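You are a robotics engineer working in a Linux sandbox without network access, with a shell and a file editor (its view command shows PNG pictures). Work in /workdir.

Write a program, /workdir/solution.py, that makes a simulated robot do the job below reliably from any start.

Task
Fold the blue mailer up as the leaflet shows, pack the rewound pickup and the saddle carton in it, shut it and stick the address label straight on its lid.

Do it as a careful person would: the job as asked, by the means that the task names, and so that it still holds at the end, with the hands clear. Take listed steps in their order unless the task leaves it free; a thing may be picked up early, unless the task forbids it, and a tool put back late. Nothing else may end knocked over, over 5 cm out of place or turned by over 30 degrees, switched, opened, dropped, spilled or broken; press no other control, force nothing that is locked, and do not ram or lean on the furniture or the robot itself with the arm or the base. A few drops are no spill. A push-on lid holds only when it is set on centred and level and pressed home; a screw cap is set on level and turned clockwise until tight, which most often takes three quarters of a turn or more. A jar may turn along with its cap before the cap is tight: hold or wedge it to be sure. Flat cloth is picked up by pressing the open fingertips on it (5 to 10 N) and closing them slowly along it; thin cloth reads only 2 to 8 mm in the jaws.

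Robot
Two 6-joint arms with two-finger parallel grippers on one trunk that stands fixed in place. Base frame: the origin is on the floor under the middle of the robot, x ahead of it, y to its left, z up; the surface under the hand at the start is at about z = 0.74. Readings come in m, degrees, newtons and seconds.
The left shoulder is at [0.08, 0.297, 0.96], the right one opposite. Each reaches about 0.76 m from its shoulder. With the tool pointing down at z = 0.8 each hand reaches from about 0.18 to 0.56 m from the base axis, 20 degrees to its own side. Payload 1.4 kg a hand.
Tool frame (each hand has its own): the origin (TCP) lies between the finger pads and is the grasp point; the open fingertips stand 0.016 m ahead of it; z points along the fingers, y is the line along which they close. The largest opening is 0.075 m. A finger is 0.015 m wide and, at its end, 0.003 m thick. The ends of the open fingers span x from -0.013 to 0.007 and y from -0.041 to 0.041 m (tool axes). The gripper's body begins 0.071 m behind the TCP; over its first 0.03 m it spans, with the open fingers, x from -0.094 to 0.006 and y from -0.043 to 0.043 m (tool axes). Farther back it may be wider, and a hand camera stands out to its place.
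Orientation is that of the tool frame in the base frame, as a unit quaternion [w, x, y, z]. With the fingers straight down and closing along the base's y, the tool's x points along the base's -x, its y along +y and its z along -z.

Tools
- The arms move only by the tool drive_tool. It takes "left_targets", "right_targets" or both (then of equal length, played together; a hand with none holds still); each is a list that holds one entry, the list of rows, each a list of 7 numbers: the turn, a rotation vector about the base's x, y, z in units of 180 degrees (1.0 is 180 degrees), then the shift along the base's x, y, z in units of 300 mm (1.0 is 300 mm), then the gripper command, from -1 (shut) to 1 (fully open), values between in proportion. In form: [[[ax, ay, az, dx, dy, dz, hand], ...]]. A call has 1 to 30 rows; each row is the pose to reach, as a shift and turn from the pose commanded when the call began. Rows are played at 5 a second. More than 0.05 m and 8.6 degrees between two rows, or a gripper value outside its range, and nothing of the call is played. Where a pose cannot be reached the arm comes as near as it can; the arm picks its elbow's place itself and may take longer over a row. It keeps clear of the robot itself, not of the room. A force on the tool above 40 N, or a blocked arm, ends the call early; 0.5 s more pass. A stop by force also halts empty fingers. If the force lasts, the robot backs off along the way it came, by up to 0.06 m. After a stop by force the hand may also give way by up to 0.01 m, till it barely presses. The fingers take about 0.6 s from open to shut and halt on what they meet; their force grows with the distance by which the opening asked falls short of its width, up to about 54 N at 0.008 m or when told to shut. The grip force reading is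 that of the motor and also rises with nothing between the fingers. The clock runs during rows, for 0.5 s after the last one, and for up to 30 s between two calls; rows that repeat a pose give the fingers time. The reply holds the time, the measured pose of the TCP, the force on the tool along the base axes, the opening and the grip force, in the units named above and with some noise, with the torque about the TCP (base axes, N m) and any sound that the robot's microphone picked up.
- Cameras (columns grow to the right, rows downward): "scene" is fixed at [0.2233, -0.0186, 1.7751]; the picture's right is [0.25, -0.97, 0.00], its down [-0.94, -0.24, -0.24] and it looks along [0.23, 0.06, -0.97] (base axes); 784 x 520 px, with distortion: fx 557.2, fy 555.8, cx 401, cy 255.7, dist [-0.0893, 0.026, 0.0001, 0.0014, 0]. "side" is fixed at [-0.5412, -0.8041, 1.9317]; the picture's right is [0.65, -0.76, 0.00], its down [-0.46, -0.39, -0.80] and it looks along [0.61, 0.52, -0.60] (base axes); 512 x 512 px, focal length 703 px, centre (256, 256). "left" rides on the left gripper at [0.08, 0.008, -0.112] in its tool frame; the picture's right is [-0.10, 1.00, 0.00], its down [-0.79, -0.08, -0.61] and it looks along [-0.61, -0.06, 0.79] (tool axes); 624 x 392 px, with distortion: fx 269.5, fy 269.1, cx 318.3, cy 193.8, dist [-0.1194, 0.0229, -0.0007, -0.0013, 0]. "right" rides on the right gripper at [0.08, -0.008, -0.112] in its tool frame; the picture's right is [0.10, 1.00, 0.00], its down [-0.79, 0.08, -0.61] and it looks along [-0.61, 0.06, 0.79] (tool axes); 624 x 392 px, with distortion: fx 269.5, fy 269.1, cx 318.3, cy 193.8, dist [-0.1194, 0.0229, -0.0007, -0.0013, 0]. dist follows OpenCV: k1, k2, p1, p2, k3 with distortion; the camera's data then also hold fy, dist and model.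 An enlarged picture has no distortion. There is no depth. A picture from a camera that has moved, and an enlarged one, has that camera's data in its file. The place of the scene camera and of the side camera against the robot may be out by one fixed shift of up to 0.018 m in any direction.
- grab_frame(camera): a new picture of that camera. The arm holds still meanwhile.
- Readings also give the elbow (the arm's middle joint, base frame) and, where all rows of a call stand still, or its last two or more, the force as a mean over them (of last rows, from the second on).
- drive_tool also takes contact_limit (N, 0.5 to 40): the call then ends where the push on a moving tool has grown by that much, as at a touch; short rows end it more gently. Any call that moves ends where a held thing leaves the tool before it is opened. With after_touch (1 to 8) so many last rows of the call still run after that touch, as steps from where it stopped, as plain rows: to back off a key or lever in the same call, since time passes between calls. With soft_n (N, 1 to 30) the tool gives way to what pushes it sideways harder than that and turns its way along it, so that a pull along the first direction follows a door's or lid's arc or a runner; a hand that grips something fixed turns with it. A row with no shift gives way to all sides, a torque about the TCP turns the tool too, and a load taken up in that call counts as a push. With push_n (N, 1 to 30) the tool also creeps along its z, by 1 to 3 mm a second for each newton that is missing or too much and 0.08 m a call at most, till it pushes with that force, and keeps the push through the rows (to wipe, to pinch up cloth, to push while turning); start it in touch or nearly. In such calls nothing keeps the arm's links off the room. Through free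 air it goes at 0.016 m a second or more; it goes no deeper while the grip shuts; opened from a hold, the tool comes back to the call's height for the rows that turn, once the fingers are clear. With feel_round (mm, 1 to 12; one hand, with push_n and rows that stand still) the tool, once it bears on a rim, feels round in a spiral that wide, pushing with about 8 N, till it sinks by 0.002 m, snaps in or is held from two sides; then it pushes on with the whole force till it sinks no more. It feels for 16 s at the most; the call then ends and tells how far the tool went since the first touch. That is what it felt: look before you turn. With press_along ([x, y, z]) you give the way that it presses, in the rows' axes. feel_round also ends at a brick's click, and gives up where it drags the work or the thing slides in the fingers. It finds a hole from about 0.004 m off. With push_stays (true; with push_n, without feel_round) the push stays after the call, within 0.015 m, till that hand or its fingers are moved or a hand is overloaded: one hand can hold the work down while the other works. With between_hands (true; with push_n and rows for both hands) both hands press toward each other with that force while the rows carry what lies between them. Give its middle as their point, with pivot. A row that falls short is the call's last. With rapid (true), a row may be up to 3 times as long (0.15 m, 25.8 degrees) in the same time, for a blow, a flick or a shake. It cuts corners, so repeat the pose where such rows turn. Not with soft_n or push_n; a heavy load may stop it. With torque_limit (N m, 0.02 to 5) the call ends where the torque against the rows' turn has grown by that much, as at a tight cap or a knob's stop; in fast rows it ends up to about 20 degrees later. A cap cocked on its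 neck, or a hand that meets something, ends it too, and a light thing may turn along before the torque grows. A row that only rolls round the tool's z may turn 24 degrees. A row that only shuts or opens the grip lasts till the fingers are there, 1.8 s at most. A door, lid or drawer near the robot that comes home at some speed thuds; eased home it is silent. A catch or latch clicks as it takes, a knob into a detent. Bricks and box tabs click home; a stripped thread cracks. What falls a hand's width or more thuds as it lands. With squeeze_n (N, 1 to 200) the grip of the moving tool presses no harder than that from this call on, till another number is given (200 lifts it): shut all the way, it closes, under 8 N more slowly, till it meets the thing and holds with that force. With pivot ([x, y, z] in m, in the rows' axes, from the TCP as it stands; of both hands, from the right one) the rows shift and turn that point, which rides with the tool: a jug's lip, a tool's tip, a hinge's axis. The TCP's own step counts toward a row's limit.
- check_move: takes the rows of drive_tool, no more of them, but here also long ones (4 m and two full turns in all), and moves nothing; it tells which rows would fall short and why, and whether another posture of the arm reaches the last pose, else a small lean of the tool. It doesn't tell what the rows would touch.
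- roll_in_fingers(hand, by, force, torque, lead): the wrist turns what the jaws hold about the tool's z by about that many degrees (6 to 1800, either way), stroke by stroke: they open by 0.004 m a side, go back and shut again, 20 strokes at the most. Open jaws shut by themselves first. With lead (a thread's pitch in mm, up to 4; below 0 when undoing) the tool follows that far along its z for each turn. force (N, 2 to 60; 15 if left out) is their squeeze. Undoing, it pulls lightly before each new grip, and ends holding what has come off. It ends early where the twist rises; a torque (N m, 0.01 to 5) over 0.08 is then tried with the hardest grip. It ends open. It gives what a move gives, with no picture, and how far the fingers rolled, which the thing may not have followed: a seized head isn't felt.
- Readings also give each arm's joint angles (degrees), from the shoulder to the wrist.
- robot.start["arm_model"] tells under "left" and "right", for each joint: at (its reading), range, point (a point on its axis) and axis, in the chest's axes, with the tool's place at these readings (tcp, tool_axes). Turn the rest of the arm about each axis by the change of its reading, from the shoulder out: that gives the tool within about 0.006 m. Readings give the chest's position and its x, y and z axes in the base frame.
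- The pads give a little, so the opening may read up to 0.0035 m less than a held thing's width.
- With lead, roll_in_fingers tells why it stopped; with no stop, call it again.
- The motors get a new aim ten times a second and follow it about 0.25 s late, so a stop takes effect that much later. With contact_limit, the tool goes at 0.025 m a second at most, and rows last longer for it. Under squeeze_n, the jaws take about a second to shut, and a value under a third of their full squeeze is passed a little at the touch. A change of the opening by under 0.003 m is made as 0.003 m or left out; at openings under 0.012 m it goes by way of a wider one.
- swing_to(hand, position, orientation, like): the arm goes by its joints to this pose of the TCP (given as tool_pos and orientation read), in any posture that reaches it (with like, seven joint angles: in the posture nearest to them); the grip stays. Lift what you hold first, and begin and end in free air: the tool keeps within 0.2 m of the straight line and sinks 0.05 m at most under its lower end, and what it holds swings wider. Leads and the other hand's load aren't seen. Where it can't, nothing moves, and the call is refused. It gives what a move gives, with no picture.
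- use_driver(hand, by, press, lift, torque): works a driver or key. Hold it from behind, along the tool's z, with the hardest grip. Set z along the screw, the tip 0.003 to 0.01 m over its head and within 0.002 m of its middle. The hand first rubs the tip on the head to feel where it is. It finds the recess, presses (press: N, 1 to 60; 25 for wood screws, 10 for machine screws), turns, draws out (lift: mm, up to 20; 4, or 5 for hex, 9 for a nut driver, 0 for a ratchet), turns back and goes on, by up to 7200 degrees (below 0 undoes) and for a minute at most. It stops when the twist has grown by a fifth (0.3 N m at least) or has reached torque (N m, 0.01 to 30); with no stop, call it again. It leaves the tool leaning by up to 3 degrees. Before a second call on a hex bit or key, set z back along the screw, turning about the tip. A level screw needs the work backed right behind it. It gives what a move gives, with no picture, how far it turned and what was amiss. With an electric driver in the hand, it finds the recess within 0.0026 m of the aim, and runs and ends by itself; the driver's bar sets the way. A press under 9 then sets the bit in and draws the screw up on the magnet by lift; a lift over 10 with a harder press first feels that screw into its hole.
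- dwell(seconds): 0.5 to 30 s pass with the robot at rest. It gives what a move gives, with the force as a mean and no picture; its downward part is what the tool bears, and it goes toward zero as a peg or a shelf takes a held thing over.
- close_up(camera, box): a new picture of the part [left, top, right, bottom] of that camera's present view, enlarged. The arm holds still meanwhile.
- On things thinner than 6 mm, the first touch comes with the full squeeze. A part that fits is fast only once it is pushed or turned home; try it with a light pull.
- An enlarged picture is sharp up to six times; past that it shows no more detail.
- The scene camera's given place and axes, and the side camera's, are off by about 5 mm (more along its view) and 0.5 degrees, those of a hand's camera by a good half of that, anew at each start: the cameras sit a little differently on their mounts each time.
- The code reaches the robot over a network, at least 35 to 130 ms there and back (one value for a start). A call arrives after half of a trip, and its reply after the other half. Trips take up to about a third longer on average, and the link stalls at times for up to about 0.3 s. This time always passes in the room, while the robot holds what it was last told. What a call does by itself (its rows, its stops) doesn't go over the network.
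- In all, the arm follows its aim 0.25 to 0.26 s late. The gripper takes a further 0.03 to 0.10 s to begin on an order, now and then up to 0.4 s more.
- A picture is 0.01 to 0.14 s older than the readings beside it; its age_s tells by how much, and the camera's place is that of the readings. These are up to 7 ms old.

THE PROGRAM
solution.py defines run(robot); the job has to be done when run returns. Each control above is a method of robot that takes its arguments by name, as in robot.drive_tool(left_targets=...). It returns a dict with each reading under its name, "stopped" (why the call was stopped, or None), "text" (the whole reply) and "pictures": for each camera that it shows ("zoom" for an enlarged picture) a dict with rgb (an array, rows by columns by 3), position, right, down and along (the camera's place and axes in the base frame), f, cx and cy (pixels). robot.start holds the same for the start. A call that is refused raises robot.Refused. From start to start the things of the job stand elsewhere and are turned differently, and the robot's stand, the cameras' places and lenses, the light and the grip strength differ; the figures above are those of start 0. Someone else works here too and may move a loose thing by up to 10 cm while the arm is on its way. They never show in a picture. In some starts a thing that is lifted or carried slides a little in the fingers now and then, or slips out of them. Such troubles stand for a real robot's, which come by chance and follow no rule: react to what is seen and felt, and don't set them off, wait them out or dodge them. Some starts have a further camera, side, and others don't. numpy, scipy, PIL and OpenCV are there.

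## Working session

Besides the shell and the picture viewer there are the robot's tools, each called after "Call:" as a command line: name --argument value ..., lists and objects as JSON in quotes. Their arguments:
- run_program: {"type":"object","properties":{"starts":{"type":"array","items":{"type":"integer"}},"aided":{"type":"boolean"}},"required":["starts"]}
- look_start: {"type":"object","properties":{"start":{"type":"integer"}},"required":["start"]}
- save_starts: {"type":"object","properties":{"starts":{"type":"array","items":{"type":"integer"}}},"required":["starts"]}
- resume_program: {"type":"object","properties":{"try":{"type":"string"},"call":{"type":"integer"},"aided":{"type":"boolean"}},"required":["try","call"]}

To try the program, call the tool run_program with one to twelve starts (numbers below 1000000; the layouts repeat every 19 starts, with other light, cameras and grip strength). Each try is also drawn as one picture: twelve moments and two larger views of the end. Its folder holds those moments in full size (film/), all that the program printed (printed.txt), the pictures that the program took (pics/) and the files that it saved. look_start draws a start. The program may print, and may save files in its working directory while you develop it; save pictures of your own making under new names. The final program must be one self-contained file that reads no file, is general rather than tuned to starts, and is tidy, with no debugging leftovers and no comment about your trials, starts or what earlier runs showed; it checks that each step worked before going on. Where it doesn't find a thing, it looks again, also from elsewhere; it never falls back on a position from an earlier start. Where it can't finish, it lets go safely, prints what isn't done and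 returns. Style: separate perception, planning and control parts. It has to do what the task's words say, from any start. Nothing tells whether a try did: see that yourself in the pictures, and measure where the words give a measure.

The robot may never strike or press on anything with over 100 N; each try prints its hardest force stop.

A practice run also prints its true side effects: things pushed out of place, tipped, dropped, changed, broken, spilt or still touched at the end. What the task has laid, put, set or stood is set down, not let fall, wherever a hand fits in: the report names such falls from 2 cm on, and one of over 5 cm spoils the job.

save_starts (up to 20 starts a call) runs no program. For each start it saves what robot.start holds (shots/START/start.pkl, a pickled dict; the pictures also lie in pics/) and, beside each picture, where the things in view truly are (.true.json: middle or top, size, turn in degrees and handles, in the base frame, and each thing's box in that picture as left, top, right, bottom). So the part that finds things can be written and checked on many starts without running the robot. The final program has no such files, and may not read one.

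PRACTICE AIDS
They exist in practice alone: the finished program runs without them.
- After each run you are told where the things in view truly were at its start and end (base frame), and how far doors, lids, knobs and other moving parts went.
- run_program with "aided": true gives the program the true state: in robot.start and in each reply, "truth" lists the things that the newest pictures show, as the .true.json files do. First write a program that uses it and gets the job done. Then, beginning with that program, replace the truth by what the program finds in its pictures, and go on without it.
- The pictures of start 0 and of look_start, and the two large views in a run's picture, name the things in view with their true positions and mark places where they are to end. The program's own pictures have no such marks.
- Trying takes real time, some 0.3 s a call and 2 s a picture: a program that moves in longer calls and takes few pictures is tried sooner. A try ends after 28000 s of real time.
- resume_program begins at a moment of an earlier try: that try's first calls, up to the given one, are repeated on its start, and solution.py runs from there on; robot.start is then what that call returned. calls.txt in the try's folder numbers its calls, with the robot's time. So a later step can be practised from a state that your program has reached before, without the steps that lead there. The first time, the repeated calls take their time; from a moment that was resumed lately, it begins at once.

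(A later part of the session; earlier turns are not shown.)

Call:
run_program --starts '[3,1,7,9,0,12]' --aided true

```text
start 3: the program ran to its end; ended at 1035 s after 361 calls; force stops 0; side effects: none; picture: runs/084_start3/film.png
truly, at the start (base frame, m): blue mailer middle [0.355, -0.138, 0.741], turned -66.0 degrees; rewound pickup middle [0.29, 0.15, 0.748], turned 126.0 degrees; blue mailer inside top [0.358, -0.136, 0.743], turned -66.0 degrees; saddle carton middle [0.476, 0.147, 0.748], turned 41.0 degrees; address label middle [0.341, -0.446, 0.815], turned -94.0 degrees; blue mailer right front ear middle [0.325, -0.263, 0.741], turned to -0.0 degrees (shut 90.0, open 0.0); blue mailer front wall middle [0.282, -0.171, 0.741], turned to 0.0 degrees (shut 90.0, open 0.0); blue mailer right outer wall middle [0.401, -0.24, 0.741], turned to -0.0 degrees (shut 90.0, open 0.0); blue mailer right wall top middle [0.414, -0.27, 0.741], turned to -0.0 degrees (shut 90.0, open 0.0); blue mailer right inner wall middle [0.427, -0.298, 0.741], turned to -0.0 degrees (shut 90.0, open 0.0); label feeder middle [0.383, -0.45, 0.777], turned -94.0 degrees; blue mailer right back ear middle [0.469, -0.198, 0.741], turned to 0.0 degrees (shut 90.0, open 0.0); blue mailer left front ear middle [0.241, -0.077, 0.741], turned to -0.0 degrees (shut 90.0, open 0.0); blue mailer back wall middle [0.428, -0.104, 0.741], turned to -0.0 degrees (shut 90.0, open 0.0); blue mailer left outer wall middle [0.309, -0.035, 0.741], turned to -0.0 degrees (shut 90.0, open 0.0); blue mailer left wall top middle [0.295, -0.006, 0.741], turned to -0.0 degrees (shut 90.0, open 0.0)
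truly, at the end (base frame, m): blue mailer middle [0.236, -0.06, 0.741], turned -103.0 degrees; rewound pickup middle [0.222, -0.058, 0.751], turned 79.0 degrees; blue mailer inside top [0.24, -0.061, 0.743], turned -103.0 degrees; saddle carton middle [0.262, -0.069, 0.751], turned -103.0 degrees; address label middle [0.341, -0.446, 0.815], turned -94.0 degrees; label feeder middle [0.383, -0.45, 0.777], turned -94.0 degrees; blue mailer right lid wing middle [0.258, -0.161, 0.849], turned to 0.0 degrees (shut 90.0, open 0.0); machine head middle [0.359, -0.591, 0.763], turned -86.0 degrees; machine head middle [0.359, -0.645, 0.763], turned -96.0 degrees; blue mailer right wall top middle [0.218, -0.138, 0.8], turned to 80.0 degrees (shut 90.0, open 0.0); blue mailer tuck flap middle [0.269, -0.068, 0.924], turned to 1.5 degrees (shut 90.0, open 0.0); blue mailer right back ear middle [0.246, -0.145, 0.769], turned to 89.5 degrees (shut 90.0, open 0.0); machine head middle [0.359, -0.695, 0.763], turned -87.0 degrees; blue mailer right outer wall middle [0.218, -0.142, 0.771], turned to 89.6 degrees (shut 90.0, open 0.0); blue mailer right inner wall middle [0.219, -0.135, 0.772], turned to 99.1 degrees (shut 90.0, open 0.0); blue mailer lid middle [0.279, -0.07, 0.849], turned to 5.8 degrees (shut 90.0, open 0.0)
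truly, parts that move: blue mailer right front ear turns from 90 (shut) to 0 (open) degrees: -0 at the start, -9.7 to 155.4 on the way, 89.5 at the end; blue mailer front wall turns from 90 (shut) to 0 (open) degrees: 0 at the start, 0 to 139.5 on the way, 89.6 at the end; blue mailer right outer wall turns from 90 (shut) to 0 (open) degrees: -0 at the start, -0.1 to 90.6 on the way, 89.6 at the end; blue mailer right wall top turns from 90 (shut) to 0 (open) degrees: -0 at the start, -0 to 99.2 on the way, 80 at the end; blue mailer right inner wall turns from 90 (shut) to 0 (open) degrees: -0 at the start, -0 to 108.9 on the way, 99.1 at the end; blue mailer right back ear turns from 90 (shut) to 0 (open) degrees: 0 at the start, -2.4 to 151.1 on the way, 89.5 at the end; blue mailer left front ear turns from 90 (shut) to 0 (open) degrees: -0 at the start, -9.7 to 152.5 on the way, 89.4 at the end; blue mailer back wall turns from 90 (shut) to 0 (open) degrees: -0 at the start, -0 to 98.7 on the way, 91.3 at the end
[189] latch the left wall: no way to reach the card.
[288] pack the carton: the carton was not where it had been.
[351] fold the left wing: the mailer is not as expected.
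[357] fold the left wing: no place for the mailer where the card can be reached.
[359] fold the left wing: no place for the mailer where the card can be reached.
get_ready:40 clear_table:56 raise_walls:114 fold_ears:155 roll_sides:273 pack:316 FAILED fold_flaps [361] Trouble('could not fold the left wing') 1124s

start 1: the program ran to its end; ended at 1279 s after 466 calls; force stops 0; side effects: none; picture: runs/084_start1/film.png
truly, at the start (base frame, m): blue mailer middle [0.305, -0.059, 0.741], turned -92.0 degrees; rewound pickup middle [0.241, 0.216, 0.748], turned -56.0 degrees; blue mailer inside top [0.309, -0.059, 0.743], turned -92.0 degrees; saddle carton middle [0.501, 0.115, 0.748], turned 38.0 degrees; address label middle [0.454, -0.279, 0.815], turned -86.0 degrees; blue mailer right back ear middle [0.38, -0.164, 0.741], turned to 0.0 degrees (shut 90.0, open 0.0); blue mailer left inner wall middle [0.312, 0.117, 0.741], turned to -0.0 degrees (shut 90.0, open 0.0); blue mailer left wall top middle [0.311, 0.086, 0.741], turned to -0.0 degrees (shut 90.0, open 0.0); blue mailer left outer wall middle [0.309, 0.053, 0.741], turned to -0.0 degrees (shut 90.0, open 0.0); blue mailer right outer wall middle [0.3, -0.171, 0.741], turned to -0.0 degrees (shut 90.0, open 0.0); blue mailer right wall top middle [0.299, -0.204, 0.741], turned to -0.0 degrees (shut 90.0, open 0.0); blue mailer right inner wall middle [0.298, -0.235, 0.741], turned to -0.0 degrees (shut 90.0, open 0.0); blue mailer left front ear middle [0.23, 0.046, 0.741], turned to -0.0 degrees (shut 90.0, open 0.0); blue mailer left back ear middle [0.388, 0.04, 0.741], turned to 0.0 degrees (shut 90.0, open 0.0); blue mailer right lid wing middle [0.461, -0.158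, 0.741], turned to 0.0 degrees (shut 90.0, open 0.0); blue mailer back wall middle [0.385, -0.062, 0.741], turned to -0.0 degrees (shut 90.0, open 0.0)
truly, at the end (base frame, m): blue mailer middle [0.519, -0.004, 0.741], turned -103.0 degrees; rewound pickup middle [0.501, 0.004, 0.751], turned 78.0 degrees; blue mailer inside top [0.523, -0.005, 0.743], turned -103.0 degrees; saddle carton middle [0.539, -0.015, 0.751], turned -105.0 degrees; address label middle [0.535, -0.009, 0.864], turned -90.0 degrees; machine head middle [0.309, -0.541, 0.763], turned -86.0 degrees; machine head middle [0.309, -0.595, 0.763], turned -96.0 degrees; machine head middle [0.309, -0.645, 0.763], turned -87.0 degrees; label feeder middle [0.497, -0.276, 0.777], turned -86.0 degrees; machine head middle [0.309, -0.699, 0.763], turned -93.0 degrees; ukulele neck middle [0.21, -0.752, 0.767], turned -90.0 degrees; bush washer middle [0.333, -0.775, 0.757], turned -90.0 degrees; bush nut middle [0.295, -0.775, 0.752], turned -90.0 degrees; blue mailer right lid wing middle [0.511, -0.077, 0.832], turned to 88.6 degrees (shut 90.0, open 0.0); neck stand middle [0.21, -0.768, 0.748], turned -90.0 degrees
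truly, parts that move: blue mailer right back ear turns from 90 (shut) to 0 (open) degrees: 0 at the start, -2.6 to 137.5 on the way, 89.4 at the end; blue mailer left inner wall turns from 90 (shut) to 0 (open) degrees: -0 at the start, -0 to 110.6 on the way, 99.9 at the end; blue mailer left wall top turns from 90 (shut) to 0 (open) degrees: -0 at the start, -0 to 87.7 on the way, 79.2 at the end; blue mailer left outer wall turns from 90 (shut) to 0 (open) degrees: -0 at the start, -0.1 to 99.3 on the way, 89.6 at the end; blue mailer right outer wall turns from 90 (shut) to 0 (open) degrees: -0 at the start, -0.1 to 90.6 on the way, 89.6 at the end; blue mailer right wall top turns from 90 (shut) to 0 (open) degrees: -0 at the start, -0 to 99.2 on the way, 80.4 at the end; blue mailer right inner wall turns from 90 (shut) to 0 (open) degrees: -0 at the start, -0 to 107.9 on the way, 98.8 at the end; blue mailer left front ear turns from 90 (shut) to 0 (open) degrees: -0 at the start, -11.1 to 156.3 on the way, 89.5 at the end
[405] shut the lid: the mailer has moved.
[423] shut the lid: the mailer has moved.
[433] stick the label on: the label did not come along.
[443] stick the label on: no way to reach the card.
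[453] stick the label on: the mailer is not as expected.
[463] stick the label on: the mailer is not as expected.
get_ready:40 clear_table:56 raise_walls:123 fold_ears:188 roll_sides:298 pack:320 fold_flaps:382 shut_lid:426 FAILED label [466] Trouble('could not stick the label on') 1106s

start 7: the program ran to its end; ended at 1190 s after 456 calls; force stops 0; side effects: none; picture: runs/084_start7/film.png
truly, at the start (base frame, m): blue mailer middle [0.234, -0.015, 0.741], turned -70.0 degrees; rewound pickup middle [0.356, 0.325, 0.748], turned 11.0 degrees; blue mailer inside top [0.237, -0.014, 0.743], turned -70.0 degrees; saddle carton middle [0.481, 0.313, 0.748], turned -137.0 degrees; address label middle [0.423, -0.294, 0.815], turned -74.0 degrees; blue mailer right outer wall middle [0.272, -0.121, 0.741], turned to -0.0 degrees (shut 90.0, open 0.0); blue mailer right back ear middle [0.343, -0.085, 0.741], turned to 0.0 degrees (shut 90.0, open 0.0); blue mailer back wall middle [0.31, 0.012, 0.741], turned to -0.0 degrees (shut 90.0, open 0.0); blue mailer right wall top middle [0.283, -0.152, 0.741], turned to -0.0 degrees (shut 90.0, open 0.0); blue mailer right front ear middle [0.194, -0.139, 0.741], turned to -0.0 degrees (shut 90.0, open 0.0); blue mailer front wall middle [0.158, -0.043, 0.741], turned to 0.0 degrees (shut 90.0, open 0.0); blue mailer right inner wall middle [0.294, -0.181, 0.741], turned to -0.0 degrees (shut 90.0, open 0.0); blue mailer left back ear middle [0.273, 0.108, 0.741], turned to 0.0 degrees (shut 90.0, open 0.0); blue mailer left lid wing middle [0.352, 0.127, 0.741], turned to 0.0 degrees (shut 90.0, open 0.0); blue mailer right lid wing middle [0.416, -0.048, 0.741], turned to 0.0 degrees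 (shut 90.0, open 0.0); blue mailer lid middle [0.384, 0.039, 0.741], turned to -0.0 degrees (shut 90.0, open 0.0)
truly, at the end (base frame, m): blue mailer middle [0.397, 0.161, 0.741], turned -52.0 degrees; rewound pickup middle [0.382, 0.154, 0.751], turned -52.0 degrees; blue mailer inside top [0.401, 0.164, 0.743], turned -52.0 degrees; saddle carton middle [0.416, 0.174, 0.751], turned 127.0 degrees; address label middle [0.423, -0.294, 0.815], turned -74.0 degrees; blue mailer lid middle [0.44, 0.194, 0.849], turned to -1.5 degrees (shut 90.0, open 0.0); blue mailer left lid wing middle [0.379, 0.239, 0.851], turned to 87.1 degrees (shut 90.0, open 0.0); blue mailer front wall middle [0.356, 0.129, 0.77], turned to 89.4 degrees (shut 90.0, open 0.0); blue mailer tuck flap middle [0.443, 0.196, 0.924], turned to -1.2 degrees (shut 90.0, open 0.0); blue mailer right lid wing middle [0.474, 0.119, 0.85], turned to 68.1 degrees (shut 90.0, open 0.0); blue mailer left wall top middle [0.348, 0.225, 0.8], turned to 79.2 degrees (shut 90.0, open 0.0); blue mailer right wall top middle [0.446, 0.098, 0.8], turned to 80.3 degrees (shut 90.0, open 0.0); blue mailer left front ear middle [0.325, 0.207, 0.769], turned to 89.5 degrees (shut 90.0, open 0.0); blue mailer right front ear middle [0.423, 0.08, 0.769], turned to 89.4 degrees (shut 90.0, open 0.0); blue mailer left inner wall middle [0.351, 0.222, 0.773], turned to 100.0 degrees (shut 90.0, open 0.0); blue mailer right inner wall middle [0.444, 0.101, 0.772], turned to 98.9 degrees (shut 90.0, open 0.0)
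truly, parts that move: blue mailer right outer wall turns from 90 (shut) to 0 (open) degrees: -0 at the start, -0.1 to 90.5 on the way, 89.6 at the end; blue mailer right back ear turns from 90 (shut) to 0 (open) degrees: 0 at the start, -2.7 to 133.2 on the way, 89.4 at the end; blue mailer back wall turns from 90 (shut) to 0 (open) degrees: -0 at the start, -0 to 99.6 on the way, 89.2 at the end; blue mailer right wall top turns from 90 (shut) to 0 (open) degrees: -0 at the start, -0 to 99.3 on the way, 80.3 at the end; blue mailer right front ear turns from 90 (shut) to 0 (open) degrees: -0 at the start, -7.1 to 156.7 on the way, 89.4 at the end; blue mailer front wall turns from 90 (shut) to 0 (open) degrees: 0 at the start, 0 to 138.2 on the way, 89.4 at the end; blue mailer right inner wall turns from 90 (shut) to 0 (open) degrees: -0 at the start, -0 to 105.5 on the way, 98.9 at the end; blue mailer left back ear turns from 90 (shut) to 0 (open) degrees: 0 at the start, -5 to 147.6 on the way, 89.4 at the end
[182] latch the left wall: no way to reach the card.
get_ready:46 clear_table:46 raise_walls:111 fold_ears:148 roll_sides:266 pack:294 fold_flaps:360 FAILED shut_lid [456] Trouble('could not shut the lid') 1105s

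start 9: the program ran to its end; ended at 309 s after 129 calls; force stops 0; side effects: none; picture: runs/084_start9/film.png
truly, at the start (base frame, m): blue mailer middle [0.307, 0.011, 0.741], turned -108.0 degrees; rewound pickup middle [0.335, 0.272, 0.748], turned 177.0 degrees; blue mailer inside top [0.311, 0.01, 0.743], turned -108.0 degrees; saddle carton middle [0.468, 0.183, 0.748], turned 98.0 degrees; address label middle [0.476, -0.243, 0.815], turned -107.0 degrees; blue mailer left wall top middle [0.351, 0.149, 0.741], turned to -0.0 degrees (shut 90.0, open 0.0); blue mailer left inner wall middle [0.36, 0.179, 0.741], turned to -0.0 degrees (shut 90.0, open 0.0); blue mailer right back ear middle [0.351, -0.11, 0.741], turned to 0.0 degrees (shut 90.0, open 0.0); blue mailer right outer wall middle [0.273, -0.096, 0.741], turned to -0.0 degrees (shut 90.0, open 0.0); blue mailer left outer wall middle [0.341, 0.118, 0.741], turned to -0.0 degrees (shut 90.0, open 0.0); blue mailer right wall top middle [0.263, -0.127, 0.741], turned to -0.0 degrees (shut 90.0, open 0.0); blue mailer right inner wall middle [0.253, -0.157, 0.741], turned to -0.0 degrees (shut 90.0, open 0.0); blue mailer left back ear middle [0.413, 0.085, 0.741], turned to 0.0 degrees (shut 90.0, open 0.0); blue mailer back wall middle [0.384, -0.013, 0.741], turned to -0.0 degrees (shut 90.0, open 0.0); blue mailer left front ear middle [0.263, 0.133, 0.741], turned to -0.0 degrees (shut 90.0, open 0.0); blue mailer right lid wing middle [0.431, -0.126, 0.741], turned to 0.0 degrees (shut 90.0, open 0.0)
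truly, at the end (base frame, m): blue mailer middle [0.337, 0.052, 0.742], turned -100.0 degrees; rewound pickup middle [0.498, 0.296, 0.748], turned -180.0 degrees; blue mailer inside top [0.341, 0.051, 0.743], turned -100.0 degrees; saddle carton middle [0.577, 0.269, 0.748], turned 137.0 degrees; address label middle [0.476, -0.243, 0.815], turned -107.0 degrees; machine head middle [0.359, -0.491, 0.763], turned -86.0 degrees; machine head middle [0.359, -0.545, 0.763], turned -96.0 degrees; machine head middle [0.359, -0.595, 0.763], turned -87.0 degrees; blue mailer left inner wall middle [0.368, 0.226, 0.742], turned to -0.0 degrees (shut 90.0, open 0.0); machine head middle [0.359, -0.649, 0.763], turned -93.0 degrees; blue mailer left wall top middle [0.362, 0.195, 0.742], turned to -0.0 degrees (shut 90.0, open 0.0); label feeder middle [0.517, -0.256, 0.777], turned -107.0 degrees; blue mailer left front ear middle [0.277, 0.167, 0.742], turned to 0.0 degrees (shut 90.0, open 0.0); ukulele neck middle [0.26, -0.702, 0.767], turned -90.0 degrees; blue mailer left outer wall middle [0.357, 0.163, 0.742], turned to 0.0 degrees (shut 90.0, open 0.0); neck stand middle [0.26, -0.718, 0.748], turned -90.0 degrees
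truly, parts that move: blue mailer left wall top turns from 90 (shut) to 0 (open) degrees: -0 at the start, -0 to -0 on the way, -0 at the end; blue mailer left inner wall turns from 90 (shut) to 0 (open) degrees: -0 at the start, -0 to -0 on the way, -0 at the end; blue mailer right back ear turns from 90 (shut) to 0 (open) degrees: 0 at the start, 0 to 28.5 on the way, 11.2 at the end; blue mailer right outer wall turns from 90 (shut) to 0 (open) degrees: -0 at the start, -0 to 0.5 on the way, 0.3 at the end; blue mailer left outer wall turns from 90 (shut) to 0 (open) degrees: -0 at the start, -0 to -0 on the way, 0 at the end; blue mailer right wall top turns from 90 (shut) to 0 (open) degrees: -0 at the start, -0 to -0 on the way, 0 at the end; blue mailer right inner wall turns from 90 (shut) to 0 (open) degrees: -0 at the start, -0 to -0 on the way, -0 at the end; blue mailer left back ear turns from 90 (shut) to 0 (open) degrees: 0 at the start, 0 to 46.1 on the way, 22.6 at the end
solution.py:1725: RuntimeWarning: invalid value encountered in scalar subtract
  return (cost + plan_stroke(arm, room, stops, swept(other, [held])) - free if cost < best[0] else np.inf), help_
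[90] fold the back: no way to hold the mailer.
[100] fold the back: no way to reach the card.
[108] fold the back: no way to reach the card.
[116] fold the back: no way to reach the card.
[124] fold the back: no way to reach the card.
get_ready:48 clear_table:64 FAILED raise_walls [129] Trouble('could not fold the back') 214s

start 0: the program ran to its end; ended at 355 s after 129 calls; force stops 0; side effects: none; picture: runs/084_start0/film.png
truly, at the start (base frame, m): blue mailer middle [0.357, 0.103, 0.741], turned -51.0 degrees; rewound pickup middle [0.392, 0.374, 0.748], turned -167.0 degrees; blue mailer inside top [0.36, 0.105, 0.743], turned -51.0 degrees; saddle carton middle [0.595, 0.366, 0.748], turned 119.0 degrees; address label middle [0.498, -0.269, 0.815], turned -68.0 degrees; blue mailer left wall top middle [0.266, 0.215, 0.741], turned to -0.0 degrees (shut 90.0, open 0.0); blue mailer left inner wall middle [0.246, 0.24, 0.741], turned to -0.0 degrees (shut 90.0, open 0.0); blue mailer left outer wall middle [0.286, 0.19, 0.741], turned to -0.0 degrees (shut 90.0, open 0.0); blue mailer left back ear middle [0.354, 0.232, 0.741], turned to 0.0 degrees (shut 90.0, open 0.0); blue mailer right front ear middle [0.36, -0.027, 0.741], turned to -0.0 degrees (shut 90.0, open 0.0); blue mailer front wall middle [0.295, 0.052, 0.741], turned to 0.0 degrees (shut 90.0, open 0.0); blue mailer left lid wing middle [0.423, 0.276, 0.741], turned to 0.0 degrees (shut 90.0, open 0.0); blue mailer left front ear middle [0.231, 0.132, 0.741], turned to -0.0 degrees (shut 90.0, open 0.0); blue mailer right outer wall middle [0.428, 0.015, 0.741], turned to -0.0 degrees (shut 90.0, open 0.0); blue mailer back wall middle [0.42, 0.153, 0.741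], turned to -0.0 degrees (shut 90.0, open 0.0); blue mailer right wall top middle [0.448, -0.01, 0.741], turned to -0.0 degrees (shut 90.0, open 0.0)
truly, at the end (base frame, m): blue mailer middle [0.42, 0.104, 0.742], turned -87.0 degrees; rewound pickup middle [0.454, 0.397, 0.748], turned -176.0 degrees; blue mailer inside top [0.424, 0.104, 0.743], turned -87.0 degrees; saddle carton middle [0.595, 0.366, 0.748], turned 119.0 degrees; address label middle [0.498, -0.269, 0.815], turned -68.0 degrees; machine head middle [0.409, -0.445, 0.763], turned -96.0 degrees; machine head middle [0.41, -0.391, 0.763], turned -86.0 degrees; machine head middle [0.41, -0.495, 0.763], turned -87.0 degrees; machine head middle [0.41, -0.548, 0.763], turned -93.0 degrees; ukulele neck middle [0.31, -0.602, 0.767], turned -90.0 degrees; neck stand middle [0.31, -0.618, 0.748], turned -90.0 degrees; bush nut middle [0.395, -0.625, 0.752], turned -90.0 degrees; blue mailer left inner wall middle [0.412, 0.28, 0.742], turned to -0.0 degrees (shut 90.0, open 0.0); bush washer middle [0.433, -0.625, 0.757], turned -90.0 degrees; blue mailer left front ear middle [0.36, 0.204, 0.769], turned to -1.1 degrees (shut 90.0, open 0.0); blue mailer left wall top middle [0.413, 0.249, 0.742], turned to -0.1 degrees (shut 90.0, open 0.0)
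truly, parts that move: blue mailer left wall top turns from 90 (shut) to 0 (open) degrees: -0 at the start, -0.1 to -0 on the way, -0.1 at the end; blue mailer left inner wall turns from 90 (shut) to 0 (open) degrees: -0 at the start, -0.1 to -0 on the way, -0 at the end; blue mailer left outer wall turns from 90 (shut) to 0 (open) degrees: -0 at the start, -0 to 0.2 on the way, 0.1 at the end; blue mailer left back ear turns from 90 (shut) to 0 (open) degrees: 0 at the start, -1.6 to 45.7 on the way, 8 at the end; blue mailer right front ear turns from 90 (shut) to 0 (open) degrees: -0 at the start, -10.8 to 2.8 on the way, -1.1 at the end; blue mailer front wall turns from 90 (shut) to 0 (open) degrees: 0 at the start, 0 to 140 on the way, 83.3 at the end; blue mailer left lid wing turns from 90 (shut) to 0 (open) degrees: 0 at the start, 0 to 0.1 on the way, 0.1 at the end; blue mailer left front ear turns from 90 (shut) to 0 (open) degrees: -0 at the start, -10.8 to 0.2 on the way, -1.1 at the end
[105] fold the back: no way to reach the card.
[116] fold the back: no way to reach the card.
[124] fold the back: no way to reach the card.
get_ready:40 clear_table:48 FAILED raise_walls [129] Trouble('could not fold the back') 315s

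start 12: the program ran to its end; ended at 1333 s after 438 calls; force stops 1, the hardest at 40 N; side effects: none; picture: runs/084_start12/film.png
truly, at the start (base frame, m): blue mailer middle [0.347, -0.046, 0.741], turned -111.0 degrees; rewound pickup middle [0.39, 0.183, 0.748], turned 9.0 degrees; blue mailer inside top [0.35, -0.048, 0.743], turned -111.0 degrees; saddle carton middle [0.258, 0.172, 0.748], turned 164.0 degrees; address label middle [0.451, -0.28, 0.815], turned -110.0 degrees; blue mailer left front ear middle [0.309, 0.077, 0.742], turned to -0.0 degrees (shut 90.0, open 0.0); blue mailer left outer wall middle [0.387, 0.059, 0.741], turned to -0.0 degrees (shut 90.0, open 0.0); blue mailer left wall top middle [0.398, 0.089, 0.741], turned to 0.0 degrees (shut 90.0, open 0.0); blue mailer left inner wall middle [0.41, 0.118, 0.741], turned to 0.0 degrees (shut 90.0, open 0.0); blue mailer front wall middle [0.272, -0.018, 0.741], turned to -0.0 degrees (shut 90.0, open 0.0); blue mailer right front ear middle [0.236, -0.114, 0.741], turned to -0.0 degrees (shut 90.0, open 0.0); blue mailer right outer wall middle [0.307, -0.152, 0.741], turned to 0.0 degrees (shut 90.0, open 0.0); blue mailer left back ear middle [0.457, 0.021, 0.741], turned to 0.0 degrees (shut 90.0, open 0.0); blue mailer right wall top middle [0.295, -0.182, 0.741], turned to 0.0 degrees (shut 90.0, open 0.0); blue mailer right inner wall middle [0.284, -0.211, 0.741], turned to 0.0 degrees (shut 90.0, open 0.0); blue mailer back wall middle [0.422, -0.075, 0.741], turned to -0.0 degrees (shut 90.0, open 0.0)
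truly, at the end (base frame, m): blue mailer middle [0.305, 0.071, 0.741], turned -85.0 degrees; rewound pickup middle [0.266, 0.054, 0.751], turned -85.0 degrees; blue mailer inside top [0.309, 0.071, 0.743], turned -85.0 degrees; saddle carton middle [0.297, 0.058, 0.751], turned 95.0 degrees; address label middle [0.451, -0.28, 0.815], turned -110.0 degrees; machine head middle [0.36, -0.541, 0.763], turned -86.0 degrees; machine head middle [0.359, -0.595, 0.763], turned -96.0 degrees; blue mailer left lid wing middle [0.314, 0.165, 0.837], turned to -1.3 degrees (shut 90.0, open 0.0); label feeder middle [0.491, -0.295, 0.777], turned -110.0 degrees; machine head middle [0.36, -0.645, 0.763], turned -87.0 degrees; blue mailer left wall top middle [0.298, 0.151, 0.799], turned to 94.9 degrees (shut 90.0, open 0.0); blue mailer left outer wall middle [0.298, 0.154, 0.771], turned to 89.6 degrees (shut 90.0, open 0.0); blue mailer left back ear middle [0.326, 0.153, 0.769], turned to 89.5 degrees (shut 90.0, open 0.0); blue mailer left front ear middle [0.269, 0.148, 0.769], turned to 89.4 degrees (shut 90.0, open 0.0); blue mailer left inner wall middle [0.299, 0.147, 0.771], turned to 84.4 degrees (shut 90.0, open 0.0); machine head middle [0.36, -0.698, 0.763], turned -93.0 degrees
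truly, parts that move: blue mailer left front ear turns from 90 (shut) to 0 (open) degrees: -0 at the start, -12 to 161.6 on the way, 89.4 at the end; blue mailer left outer wall turns from 90 (shut) to 0 (open) degrees: -0 at the start, -0 to 98.7 on the way, 89.6 at the end; blue mailer left wall top turns from 90 (shut) to 0 (open) degrees: 0 at the start, 0 to 94.9 on the way, 94.9 at the end; blue mailer left inner wall turns from 90 (shut) to 0 (open) degrees: 0 at the start, 0 to 110.8 on the way, 84.4 at the end; blue mailer front wall turns from 90 (shut) to 0 (open) degrees: -0 at the start, -0 to 140.6 on the way, 89.6 at the end; blue mailer right front ear turns from 90 (shut) to 0 (open) degrees: -0 at the start, -12 to 149.4 on the way, 89.4 at the end; blue mailer right outer wall turns from 90 (shut) to 0 (open) degrees: 0 at the start, -0.1 to 90.5 on the way, 89.5 at the end; blue mailer left back ear turns from 90 (shut) to 0 (open) degrees: 0 at the start, -5.1 to 137.7 on the way, 89.5 at the end
[198] latch the left wall: no way to reach the card.
[266] latch the right wall: no place for the mailer where the card can be reached.
[283] latch the right wall: no place for the mailer where the card can be reached.
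[300] latch the right wall: no place for the mailer where the card can be reached.
[427] fold the left wing: the mailer is not as expected.
[434] fold the left wing: no place for the mailer where the card can be reached.
[436] fold the left wing: no place for the mailer where the card can be reached.
get_ready:40 clear_table:56 raise_walls:121 fold_ears:168 roll_sides:350 pack:378 FAILED fold_flaps [438] Trouble('could not fold the left wing') 1345s
```

```bash
cd /workdir && sed -n 330,600p src/55_strokes.py
```

```text
    home = [stop(*row) for row in ((76, 22, 34, 42, 3), (78, 8, 31, 52, 3), (84, 0, 28, 60, 3), (96, 0, 26, 60, 8))]
    return take, lower + home, [stop(90, 0, 26, 60), stop(90, 0, 26, 60, gap=25)]


def spots_near(x, y, xs, ys):
    """Places to hold the card down, each with a cost for its distance from the best."""
    return [(a, b, np.hypot(a - x, b - y) / 30) for a in xs for b in ys]


def ear_spots(wall, side):
    s, w = SIDE[side], 1 if wall == "back" else -1
    return spots_near(-s * 10, w * 10, [-s * x for x in (10, 35, 50)], [w * y for y in (-15, 10)])


def far_spots(side):
    return spots_near(-SIDE[side] * 45, 0, [-SIDE[side] * x for x in (25, 45, 60)], (-18, 0, 18))


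def pry_ways(mailer, panel):
    """Ways to lift an ear or a side flap that lies on the table, so that it stays a little off it."""
    side, part = panel.split()[:2]
    s = SIDE[side]
    if part in EARS:
        edges, shares, slope, spots = [(s * 127.5, 76 if part == "back" else -76)], {panel: 1}, 42, ear_spots(part, side)
    else:
        edges, shares, slope, spots = [(s * 204.3, y) for y in (-22, 22)], dict(zip(side_creases(side), (0.03, 0.34, 0.63))), 64, far_spots(side)
    return [Way(side, abs(slant) / 10, pry_stroke, panel, edge, shares, slope, slant, sign, spots=spots)
            for edge in edges for slant in (0, 20, -20) for sign in (1, -1)]


def raise_ways(mailer):
    return [Way(hand, (100 - top) / 10, raise_stroke, "back", hand, top, (109, 88), 45, slant, SIDE[hand],
                spots=ear_spots("back", hand), lifts=f"{hand} back ear")
            for hand in HANDS for top in (100, 88) for slant in (31, 34)]


def tip_ways(mailer):
    return [Way(hand, 0, tip_stroke, SIDE[hand] * 45) for hand in HANDS]


def lay_ways(mailer):
    return [Way(hand, (first - 60) / 25 + (100 - top) / 40 + slant / 40, lay_stroke, SIDE[hand] * 32, first, top, SIDE[hand] * slant, sign)
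            for hand in HANDS for first in (60, 76) for top in (100, 90) for slant in (0, 22) for sign in (1, -1)]


def front_ways(mailer):
    return [Way(hand, along / 60, front_stroke, SIDE[hand] * along,
                spots=spots_near(0, 15, [-SIDE[hand] * x for x in (0, 15, 30, 45)], (10, 30))) for hand in HANDS for along in (22, 40)]


def overfold_ways(mailer):
    return [Way(hand, ahead / 25 + mailer.angles[f"{OTHER[hand]} back ear"] / 10, regrip_stroke, "back", hand, 143, (111, 85), ahead, slant, -SIDE[hand],
                spots=spots_near(-SIDE[hand] * 120, 0, [-SIDE[hand] * x for x in (120, 135, 165)], (-30, 0)))
            for hand in HANDS for ahead in (12, 22) for slant in (55, 59)]


def ear_ways(mailer, wall, side):
    return [Way(side, 0, ear_stroke, wall, side, spots=far_spots(side))]


def stand_ways(mailer, side):
    return [Way(side, 0, stand_stroke, side, sign, spots=far_spots(side), lifts=f"{side} inner") for sign in (1, -1)]


def roll_ways(mailer, side):
    """The first side is rolled with the walls braced upright; after that they stand, and the box is held by its front wall."""
    holds = front_hold_ways(mailer, OTHER[side], 10) if mailer.angles[f"{OTHER[side]} inner"] > 70 else brace_ways(mailer, OTHER[side])
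    return [Way(side, 0, roll_stroke, side, sign, holds=holds) for sign in (1, -1)]


def front_hold_ways(mailer, hand, press=0.7):
    return [Way(hand, 0.3 + abs(slant - 20) / 50, edge_hold_stroke, "front", np.clip(mailer.angles["front"], 76, 89), (SIDE[hand] * 30, -93), 42,
                SIDE[hand] * slant, sign, press) for slant in (0, 22, 38) for sign in (1, -1)]


def brace_ways(mailer, side):
    return [Way(side, abs(lean - 42) / 8 + abs(swing) / 15, brace_stroke, side, lean, swing) for lean in (42, 34) for swing in (0, 15, -15, 28, -28)]


def tuck_ways(mailer):
    return [Way(hand, along / 60, tuck_stroke, SIDE[hand] * along, holds=lid_hold_ways(mailer, OTHER[hand]), pushes=True) for hand in HANDS for along in (10, 35)]


def lid_hold_ways(mailer, hand):
    """The lid is gripped across a flat wing, the fingers slanting so that their heel stays clear of the tuck."""
    s = SIDE[hand]
    return [Way(hand, abs(slant - 56) / 40, edge_hold_stroke, "lid", max(mailer.angles["lid"], 0), (s * 59, 155), 70, -s * slant, sign, 3)
            for slant, sign in ((40, -s), (52, -s), (64, -s), (74, s), (82, s))]


def wing_ways(mailer, side):
    return [Way(side, 0, wing_stroke, side, holds=front_hold_ways(mailer, OTHER[side], 12), pushes=True)]


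def shut_ways(mailer):
    return [Way(hand, abs(slant) / 15 + 4 * (1 - leaning), shut_stroke, leaning, slant, sign, pushes=True)
            for hand in HANDS for leaning in (1, 0.8) for slant in (0, 15, -15) for sign in (1, -1)]


def ear_hold_stroke(mailer, wall, side, slant, sign):
    """Scoop up the ear of a flat wall just to have a hold on the mailer."""
    take = raise_stroke(mailer, wall, side, 0, (105, 80), 45, slant, sign)[0]
    held = take[-1]
    leave = [Stop(held.pose @ pose(-away * Z), held.mailer, 18, touch=held.touch, ignore=held.ignore) for away in (0, 20, 45)]
    leave[-1].mailer = mailer.sprung_back({f"{side} {wall} ear": 45})
    return take, [], leave


def holding_ways(mailer):
    """Ways to take hold of the mailer in order to slide it."""
    ways = []
    for hand, (wall, angle) in itertools.product(HANDS, ((wall, mailer.angles[wall]) for wall in EARS)):
        s = SIDE[hand]
        if angle < 12:
            ways += [Way(hand, 3 + abs(slant) / 30, ear_hold_stroke, wall, hand, slant, s, spots=ear_spots(wall, hand), lifts=f"{hand} {wall} ear")
                     for slant in (0, 20, -15)]
        elif wall == "front" and angle > 40:
            ways += front_hold_ways(mailer, hand)
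    return ways


def carry(stop, goal):
    """Stops that slide the mailer to another place while the hand holds it as at this stop."""
    start = stop.mailer.frame
    count = int(np.ceil(np.linalg.norm((goal - start)[:2, 3]) / 50 + np.linalg.norm(turn_between(start, goal)) / 14 - 0.01))
    return [stop.at(blend(start, goal, (i + 1) / count)) for i in range(count)]


def thing_stop(mailer, name, frame, pitch, roll, apart, up, opening, speed=55):
    """The fingers across a thing's width, or some way above that."""
    grip = pose((0, 0, 6), turn(Y, pitch) @ turn(Z, roll) @ DOWN)
    stop = Stop(pose(up * Z) @ frame @ grip, mailer, min(SIZES[name][1] + opening, 72), speed=speed,
                touch=("table", "base", "front", "back", "lid", "tuck"), ignore=(name,))
    stop.apart = apart
    return stop


def pick_stroke(mailer, name, start, pitch, roll):
    stop = functools.partial(thing_stop, mailer, name, start, pitch, roll, True)
    return [stop(55, 30), stop(25, 30), stop(0, 30, 40), stop(0, -7, 30)], [stop(22, -7)], []


def transfer_stroke(mailer, name, start, pitch, roll, goal):
    """Grip a thing; lift it and lower it at a goal, from over the box's walls if that is where it goes; and leave it."""
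    in_box = np.linalg.norm(goal[:3, 3] - mailer.point(0, 0)) < 60
    take, lift, _ = pick_stroke(mailer, name, start, pitch, roll)
    stop, high = functools.partial(thing_stop, mailer, name, goal, pitch, roll, not in_box), 72 if in_box else 22
    return take, lift + [stop(high, -7), stop(high / 2, -7), stop(8, -7), stop(-1, -7, 20)], [stop(0, 4, 20), stop(35, 4), stop(75, 4)]


def pick_ways(name, start):
    return [Way(hand, abs(pitch) / 30, pick_stroke, name, start, pitch, roll) for hand in HANDS for roll in (0, 180) for pitch in (0, 14, -14, 26, -26)]


def transfer_ways(picks, goals):
    """Ways to take a thing to one of some (pose, cost) goals after one of some ways to pick it up."""
    return [Way(pick.hand, pick.cost + cost, transfer_stroke, *pick.details, goal @ pose(axes=turn(Z, flip)))
            for pick in picks for goal, cost in goals for flip in (0, 180)]


def berths(mailer, name):
    """Where a thing is set down in the box, as (pose, cost); tilted a little for the hand to clear the lid."""
    rows = {"carton": ((19, 17), (19, 23)), "pickup": ((-15, 4), (-13, 8))}[name]
    return [(mailer.frame @ pose((0, y, CARD + SIZES[name][1] / 2 * sin(tilt)), turn(X, tilt)), i / 2) for i, (y, tilt) in enumerate(rows)]


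def label_stop(mailer, label, grip, tip, opening=0.0, away=0.0, speed=40):
    """The fingers, at a slope and a slant, on the near end of a label; their tips at a point in the frame where it lies."""
    slope, slant, sign = grip
    across = turn(X, -slope) @ Z
    back = turn(across, slant) @ turn(X, -slope) @ -Y
    axes = np.c_[np.cross(back, sign * across), sign * across, -back]
    return Stop(label @ pose(tip + (away + 6 * abs(sin(slant))) * back, axes), mailer, opening, touch=("lid",), ignore=("feeder",), speed=speed)


def peel_stroke(mailer, label, grip):
    """Grip the end of the label that overhangs the feeder, and peel the label off."""
    def stop(lifted, *more, up=0.0):
        stop = label_stop(mailer, label, grip, (0, lifted - 40, up) - (lifted - 16) * turn(X, -grip[0]) @ Y, *more)
        stop.apart = True
        return stop

    return [stop(25, 52, 45), stop(25, 52, 20), stop(25, 52), stop(25, 0, 0, 25)], [stop(45), stop(65), stop(80)], [stop(80, up=45)]


def hanging_label(grip, up):
    """The pose, in the mailer's frame, of the held label with its far end some way above where that is to be stuck."""
    return pose(np.add(LABEL_ON_LID, (0, 40, up)), turn(X, -grip[0] - LABEL_DROOP)) @ pose(-40 * Y)


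def stick_stroke(mailer, grip, amiss=np.eye(4)):
    """Set the far end of the held label on the lid, lower the rest about it, and draw the fingers out.

    Amiss is how the label hangs off its expected place, in the mailer's frame."""
    def stop(slope, *more, up=0.0):
        chord = LABEL_FREE * (1 - 0.1 * np.radians(hanging - slope) ** 2)
        return label_stop(mailer, mailer.frame @ inverse(amiss) @ pose(LABEL_ON_LID), grip, (0, 40, up) - chord * turn(X, -slope) @ Y, *more)

    hanging = grip[0] + LABEL_DROOP
    there = [stop(slope) for slope in np.linspace(hanging, 12, 5)]
    return [stop(hanging, up=30), stop(hanging, up=6)], there, [stop(12, 8, away) for away in (0, 14, 28, 50)]


def press_stroke(mailer, spots, pitch, roll):
    """Press on the lid at some spots (x, y, the fingers' opening), one after the other."""
    def stop(x, y, opening, up, force=0.0):
        axes = turn(X, pitch) @ turn(Z, roll) @ DOWN
        return Stop(mailer.frame @ pose((x, y, LID_TOP + up + 6 * abs(sin(pitch))), axes), shut, opening, -force * Z, ("lid", "tuck"), speed=60)

    shut = mailer.folded({"lid": 91, "tuck": 89})
    presses = [stop(*spot, *press) for spot in spots for press in ((9,), (0, 4), (0, 10), (0, 10), (9,))]
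    return [stop(*spots[0], 60)], presses, [stop(*spots[-1], 60)]


def peel_ways(label):
    return [Way("right", abs(slope - 42) / 10 + abs(slant) / 20, peel_stroke, label, (slope, slant, sign))
            for slope in (36, 45, 54) for slant in (0, 20, -20) for sign in (1, -1)]


def stick_ways(mailer, peels):
    return [Way("right", peel.cost, stick_stroke, peel.details[1], spots=spots_near(20, 18, (5, 20), (10, 25))) for peel in peels]


def press_ways(mailer, spots):
    return [Way(hand, abs(pitch) / 20 + (hand == "right"), press_stroke, spots, pitch, roll) for hand in HANDS for pitch in (0, 15, 28) for roll in (90, -90)]


def lying_flat(mailer):
    return [name for name in PANELS if abs(mailer.panel_frames()[name][2, 2]) > 0.995]


def pin_stop(mailer, spots, aside=0.0):
    """The stop of a hand that holds the card down, at best leaning aside (along X) by some degrees; spots are (x, y, cost)."""
    steep = LEANS < 50
    leaning = 2.7 * ((ATTITUDES[steep, :2, 2] + (sin(aside), 0)) ** 2).sum(1) * (3 if aside else 1)
    cost = np.concatenate([leaning + extra for _, _, extra in spots])
    poses = np.concatenate([tip_poses(mailer, mailer.point(x, y, LID_TOP if mailer.angles["lid"] > 80 else CARD), Z)[steep] for x, y, _ in spots])
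    return Stop(poses, mailer, 0, -PIN_FORCE * Z, ("table", *lying_flat(mailer)), cost=cost, speed=30)


def plan_pin(arm, room, stop, states, others):
    """Choose a pinning pose that is clear of the other arm and of the mailer in all its states."""
    order = np.argsort(stop.cost)
    best = np.inf
    for first in range(0, len(order), 400):
        chosen = order[first:first + 400]
        if stop.cost[chosen[0]] > best:
            break
        cost = rate(arm, room, stop, chosen, others)
        for state in states:
            chosen, cost = chosen[np.isfinite(cost)], cost[np.isfinite(cost)]
            cost = np.maximum(cost, rate(arm, room, Stop(stop.poses, state, stop.opening, touch=stop.touch), chosen, None))
        cost += stop.cost[chosen]
        if cost.min(initial=np.inf) < best:
            best, stop.pose = cost.min(), stop.poses[chosen[cost.argmin()]]
    return best
```

```bash
cd /workdir && sed -n '/===== pack/,$p' runs/084_start1/log.txt | cut -c1-230
```

```text
===== pack
cost 2.2
transfer carton left (-14, 0)
[302] spot carton left True [574. 228.] 0 d [-6.  3.] true [564, 237, 748] 1 t0
[303] 4/4 l[-193,178,7] e[0,0,1] F[0,2,2] o43.0 M[0,1]y0t0 
[304] 1/1 l[-194,174,18] e[-2,-4,-9] F[-1,-1,-1] o43.0 M[0,1]y0t0 
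[306] UNSEEN l d[0,0,0]y-0 
[307] 4/4 l[0,16,17] e[0,-1,3] F[1,0,5] o43.0 M[0,1]y0t0 
[308] 1/1 l[0,16,17] e[0,-1,2] F[1,1,0] o47.5 M[0,1]y0t0 
[309] 2/2 l[-3,15,85] e[-3,-2,-4] F[1,-1,-1] o47.5 M[0,1]y0t0 
moved carton -> [415.3  35.2] -90 True
CK 309 309
cost 4.9
transfer pickup left (0, 0)
[312] spot pickup left True [499.2 224.3] 90 d [-0.8 -0.7] true [484, 233, 748] -88 t0
[313] 4/4 l[-190,104,7] e[-1,1,1] F[0,2,2] o18.1 M[0,1]y0t0 
[314] 1/1 l[-190,101,21] e[-2,-3,-7] F[0,0,-2] o18.1 M[0,1]y0t0 
[317] seen l d[0,4,0]y1 
[318] 4/4 l[0,-17,26] e[0,-1,18] F[-4,-5,9] o18.1 M[0,-2]y-0t0 
[319] 1/1 l[1,-16,17] e[1,0,8] F[-1,-2,3] o22.6 M[0,-2]y-0t0 
[320] 2/2 l[-3,-16,79] e[-3,-1,-5] F[0,0,-1] o22.6 M[0,-2]y-0t0 
moved pickup -> [385.7  34.7] -89 True
CK 320 320
CK pack 320
===== fold_flaps
cost 4.6
WAY left edge_hold_stroke['lid',3,(-59,155),70,52,1,3] (401,35,-89) 52@179c1
[323] seen l d[1,1,-2]y0 
[324] 4/4 l[-60,49,106] e[-1,2,2] F[-1,2,1] o2.4 M[-1,2]y-0t0 
[325] 1/1 l[-61,49,106] e[-2,2,1] F[1,0,4] o2.4 M[-1,2]y-0t0 
WAY right tuck_stroke[10] (401,34,-88) 24@-0c48 12@-0c46
[327] seen r d[-1,1,0]y0 
[328] 2/2 r[11,53,196] e[1,2,-2] F[-2,4,1] o0.0 M[0,1]y-0t0 
[341] 4/4 r[10,12,188] e[0,0,2] F[2,-2,-1] o0.0 M[1,1]y1t0 tuck=72/69
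[342] seen r d[2,2,1]y0 tuck=73
CK 342 342
cost 8.3
l ['left'] 13 1.1
WAY right edge_hold_stroke['front',89,(30,-93),42,0,-1,12] (404,32,-88) 1@-90c0
[345] seen r d[-1,2,1]y-1 tuck=73
[346] 4/4 r[29,-52,44] e[-1,0,1] F[1,-1,1] o2.5 M[1,1]y-0t0 
[347] 1/1 r[29,-53,43] e[-1,-1,0] F[-1,2,13] o2.5 M[1,1]y-0t0 
WAY left wing_stroke['left'] (406,33,-89) 48@165c7 60@170c9
[349] seen l d[4,-3,-2]y-1 tuck=72
[350] 2/2 l[-111,53,102] e[-2,-1,-3] F[0,3,-1] o0.0 M[-1,2]y0t0 
[360] 4/4 l[-91,13,106] e[0,-1,2] F[2,-2,0] o0.0 M[-1,2]y0t0 lw=89/88
[361] seen l d[-2,3,0]y0 tuck=74 lw=88
CK 361 361
cost 2.7
WAY left edge_hold_stroke['front',89,(-30,-93),42,0,1,12] (407,31,-90) 1@-90c-180
[366] seen l d[-1,2,2]y1 tuck=72 lw=88
[367] 4/4 l[-30,-53,44] e[0,-1,1] F[0,0,0] o2.5 M[1,1]y-1t0 
[368] 1/1 l[-30,-54,43] e[0,-2,0] F[-1,-1,13] o2.5 M[1,1]y-1t0 
WAY right wing_stroke['right'] (409,32,-88) 48@15c-124 48@-0c-124 60@-10c-119 60@-20c-123
[370] seen r d[-1,-3,-1]y0 tuck=72 lw=88
[371] 2/2 r[111,57,103] e[1,2,-2] F[0,4,0] o0.0 M[1,2]y0t0 
[381] 4/4 r[91,14,102] e[-1,0,-2] F[-1,2,-1] o0.0 M[1,2]y0t0 rw=89/88
[382] seen r d[2,1,-3]y-1 tuck=75 lw=89 rw=89
CK 382 382
CK fold_flaps 382
===== shut_lid
cost 1.8
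WAY left shut_stroke[1,15,-1] (407,31,-89) 15@-180c180 26@-126c174 39@-115c171 15@-180c180
[386] seen l d[0,4,3]y-0 tuck=76 lw=89 rw=89
[387] 4/4 l[-1,48,156] e[0,18,23] F[0,1,10] o40.8 M[0,-2]y0t8 tuck=106/125
[402] 2/2 l[-4,-55,81] e[-3,-2,-5] F[1,1,-2] o59.5 M[2,55]y-6t0 lid=37/90 tuck=72/90
[403] seen l d[3,52,1]y-7 lid=37 tuck=95!72 lw=87 rw=89
CK 403 403
WAY left press_stroke[15,90] (463,29,-96) 15@-90c-90
[405] seen l d[-8,24,-1]y-2 lid=53!30 tuck=98!75 lw=85 rw=85
Trying again to shut the lid: the mailer has moved.
[409] seen s d[2,-2,1]y-0 lid=60 tuck=99!73 lw=85 rw=85
cost 0.6
WAY left shut_stroke[1,0,-1] (485,34,-98) 30@-90c180 34@-90c180 22@-90c180 0@-180c180
[411] seen l d[2,2,-2]y0 lid=81!30 tuck=87!73 lw=85 rw=85
[412] 4/4 l[-6,-49,42] e[-6,-13,-15] F[-1,-2,0] o40.0 M[-1,0]y-0t0 lid=30/81 tuck=73/92
[418] 2/2 l[-2,-58,77] e[-2,-4,-7] F[-1,-1,-2] o60.0 M[0,22]y2t0 lid=23/90 tuck=56/90
[419] UNSEEN l d[0,0,0]y-0 lid=90?12!23 tuck=90?12!56 lw=85 rw=85
[420] seen s d[-1,20,2]y1 lid=92!23 tuck=90?12!55 lw=85 rw=85
CK 420 420
WAY left press_stroke[15,90] (507,30,-97) 15@-90c-90
[422] UNSEEN l d[0,0,0]y-0 lid=92!31 tuck=90?12!58 lw=85 rw=85
[423] seen s d[-56,25,0]y14 lid=92!31 tuck=90?12!58 lw=85 rw=85
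Trying again to shut the lid: the mailer has moved.
[426] seen s d[-4,2,0]y-2 lid=92 tuck=90?12!65 lw=85 rw=85
CK shut_lid 426
===== label
cost 3.7
[428] spot feeder right True [ 495.8 -289.3] -87 d [-4.4 -5. ] true [497, -276, 777] -86 t0
[429] 4/4 r[368,-142,87] e[0,0,3] F[0,-1,2] o0.1 M[0,0]y-0t0 tuck=65/90
[430] 4/4 r[369,-120,169] e[0,-1,-4] F[0,0,-1] o0.1 M[0,0]y-0t0 tuck=65/90
[432] seen r d[2,2,1]y-0 lid=92!30 tuck=90?11!65
[433] seen s d[-2,-2,-1]y-0 lid=92!30 tuck=90?11!65
label amiss None exp [ 22.   19.8 124.4] (array([ 15.9,  17.4, 131. ]), 1, 57)
Trying again to stick the label on: the label did not come along.
[436] seen s d[23,-4,0]y-2 lid=92 tuck=83
cost 3.7
[438] spot feeder right True [ 489.2 -290. ] -86 d [-6.6 -0.7] true [497, -276, 777] -86 t0
[439] 4/4 r[351,-131,80] e[0,-2,-1] F[0,-1,0] o0.0 M[0,0]y0t0 tuck=65/83
[440] 4/4 r[349,-107,167] e[-1,-1,-3] F[1,0,-1] o0.0 M[0,0]y0t0 lid=32/92 tuck=65/83
[442] seen r d[1,3,-3]y-1 lid=92!32 tuck=83!65
[443] seen s d[-1,-4,2]y1 lid=92!32 tuck=83!65
label amiss (array([17.9, 53.7]), 24) exp [ 22.   19.8 124.4] (array([  1.4,  20. , 126. ]), 14, 57)
r [(54, 0, -1)] 11 0=j3:-90 1=j3:-90 2=j3:-90 3=j3:-90 4=j3:-90 5=j2:-90 6=j2:-90
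Trying again to stick the label on: no way to reach the card.
[446] UNSEEN s d[0,0,0]y-0 lid=92 tuck=83
[446] seen s d[-1,1,1]y-0 lid=92 tuck=84
cost 4.3
[448] spot feeder right True [ 503.5 -288.6] -90 d [14.3  1.4] true [497, -276, 777] -86 t0
[449] 4/4 r[290,-15,84] e[0,0,1] F[1,0,0] o0.0 M[0,0]y0t0 lid=31/92 tuck=65/84
[450] 4/4 r[283,7,170] e[0,0,-3] F[1,-1,-1] o0.0 M[0,0]y0t0 lid=31/92 tuck=65/84
[452] UNSEEN r d[0,0,0]y0 lid=92!31 tuck=84!65
[453] UNSEEN s d[0,0,0]y0 lid=92!31 tuck=84!65
Trying again to stick the label on: the mailer is not as expected.
[456] seen s d[0,0,0]y-0 lid=92 tuck=83
cost 4.3
[458] spot feeder right True [ 504.2 -285.6] -88 d [0.7 3. ] true [497, -276, 777] -86 t0
[459] 4/4 r[289,-13,83] e[1,1,0] F[0,0,1] o0.0 M[0,0]y0t0 lid=31/92 tuck=65/83
[460] 4/4 r[282,7,170] e[0,-1,-3] F[1,-2,-2] o0.0 M[0,0]y0t0 lid=31/92 tuck=65/83
[462] UNSEEN r d[0,0,0]y0 lid=92!31 tuck=83!65
[463] UNSEEN s d[0,0,0]y0 lid=92!31 tuck=83!65
Trying again to stick the label on: the mailer is not as expected.
[466] seen s d[0,0,0]y-0 lid=92 tuck=84
  File "solution.py", line 2725, in do
    print('=====',name); getattr(j,name)(); checkpoint(j,j.rig,name); marks.append(f'{name}:{j.rig.robot.n}')
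                         ~~~~~~~~~~~~~~~^^
  File "solution.py", line 2549, in label
    self.achieve("stick the label on", lambda: self.labelled, self.stick_label)
    ~~~~~~~~~~~~^^^^^^^^^^^^^^^^^^^^^^^^^^^^^^^^^^^^^^^^^^^^^^^^^^^^^^^^^^^^^^^
  File "solution.py", line 2333, in achieve
    raise Trouble(f"could not {aim}")
<run_path>.Trouble: could not stick the label on

CK fail 466
```

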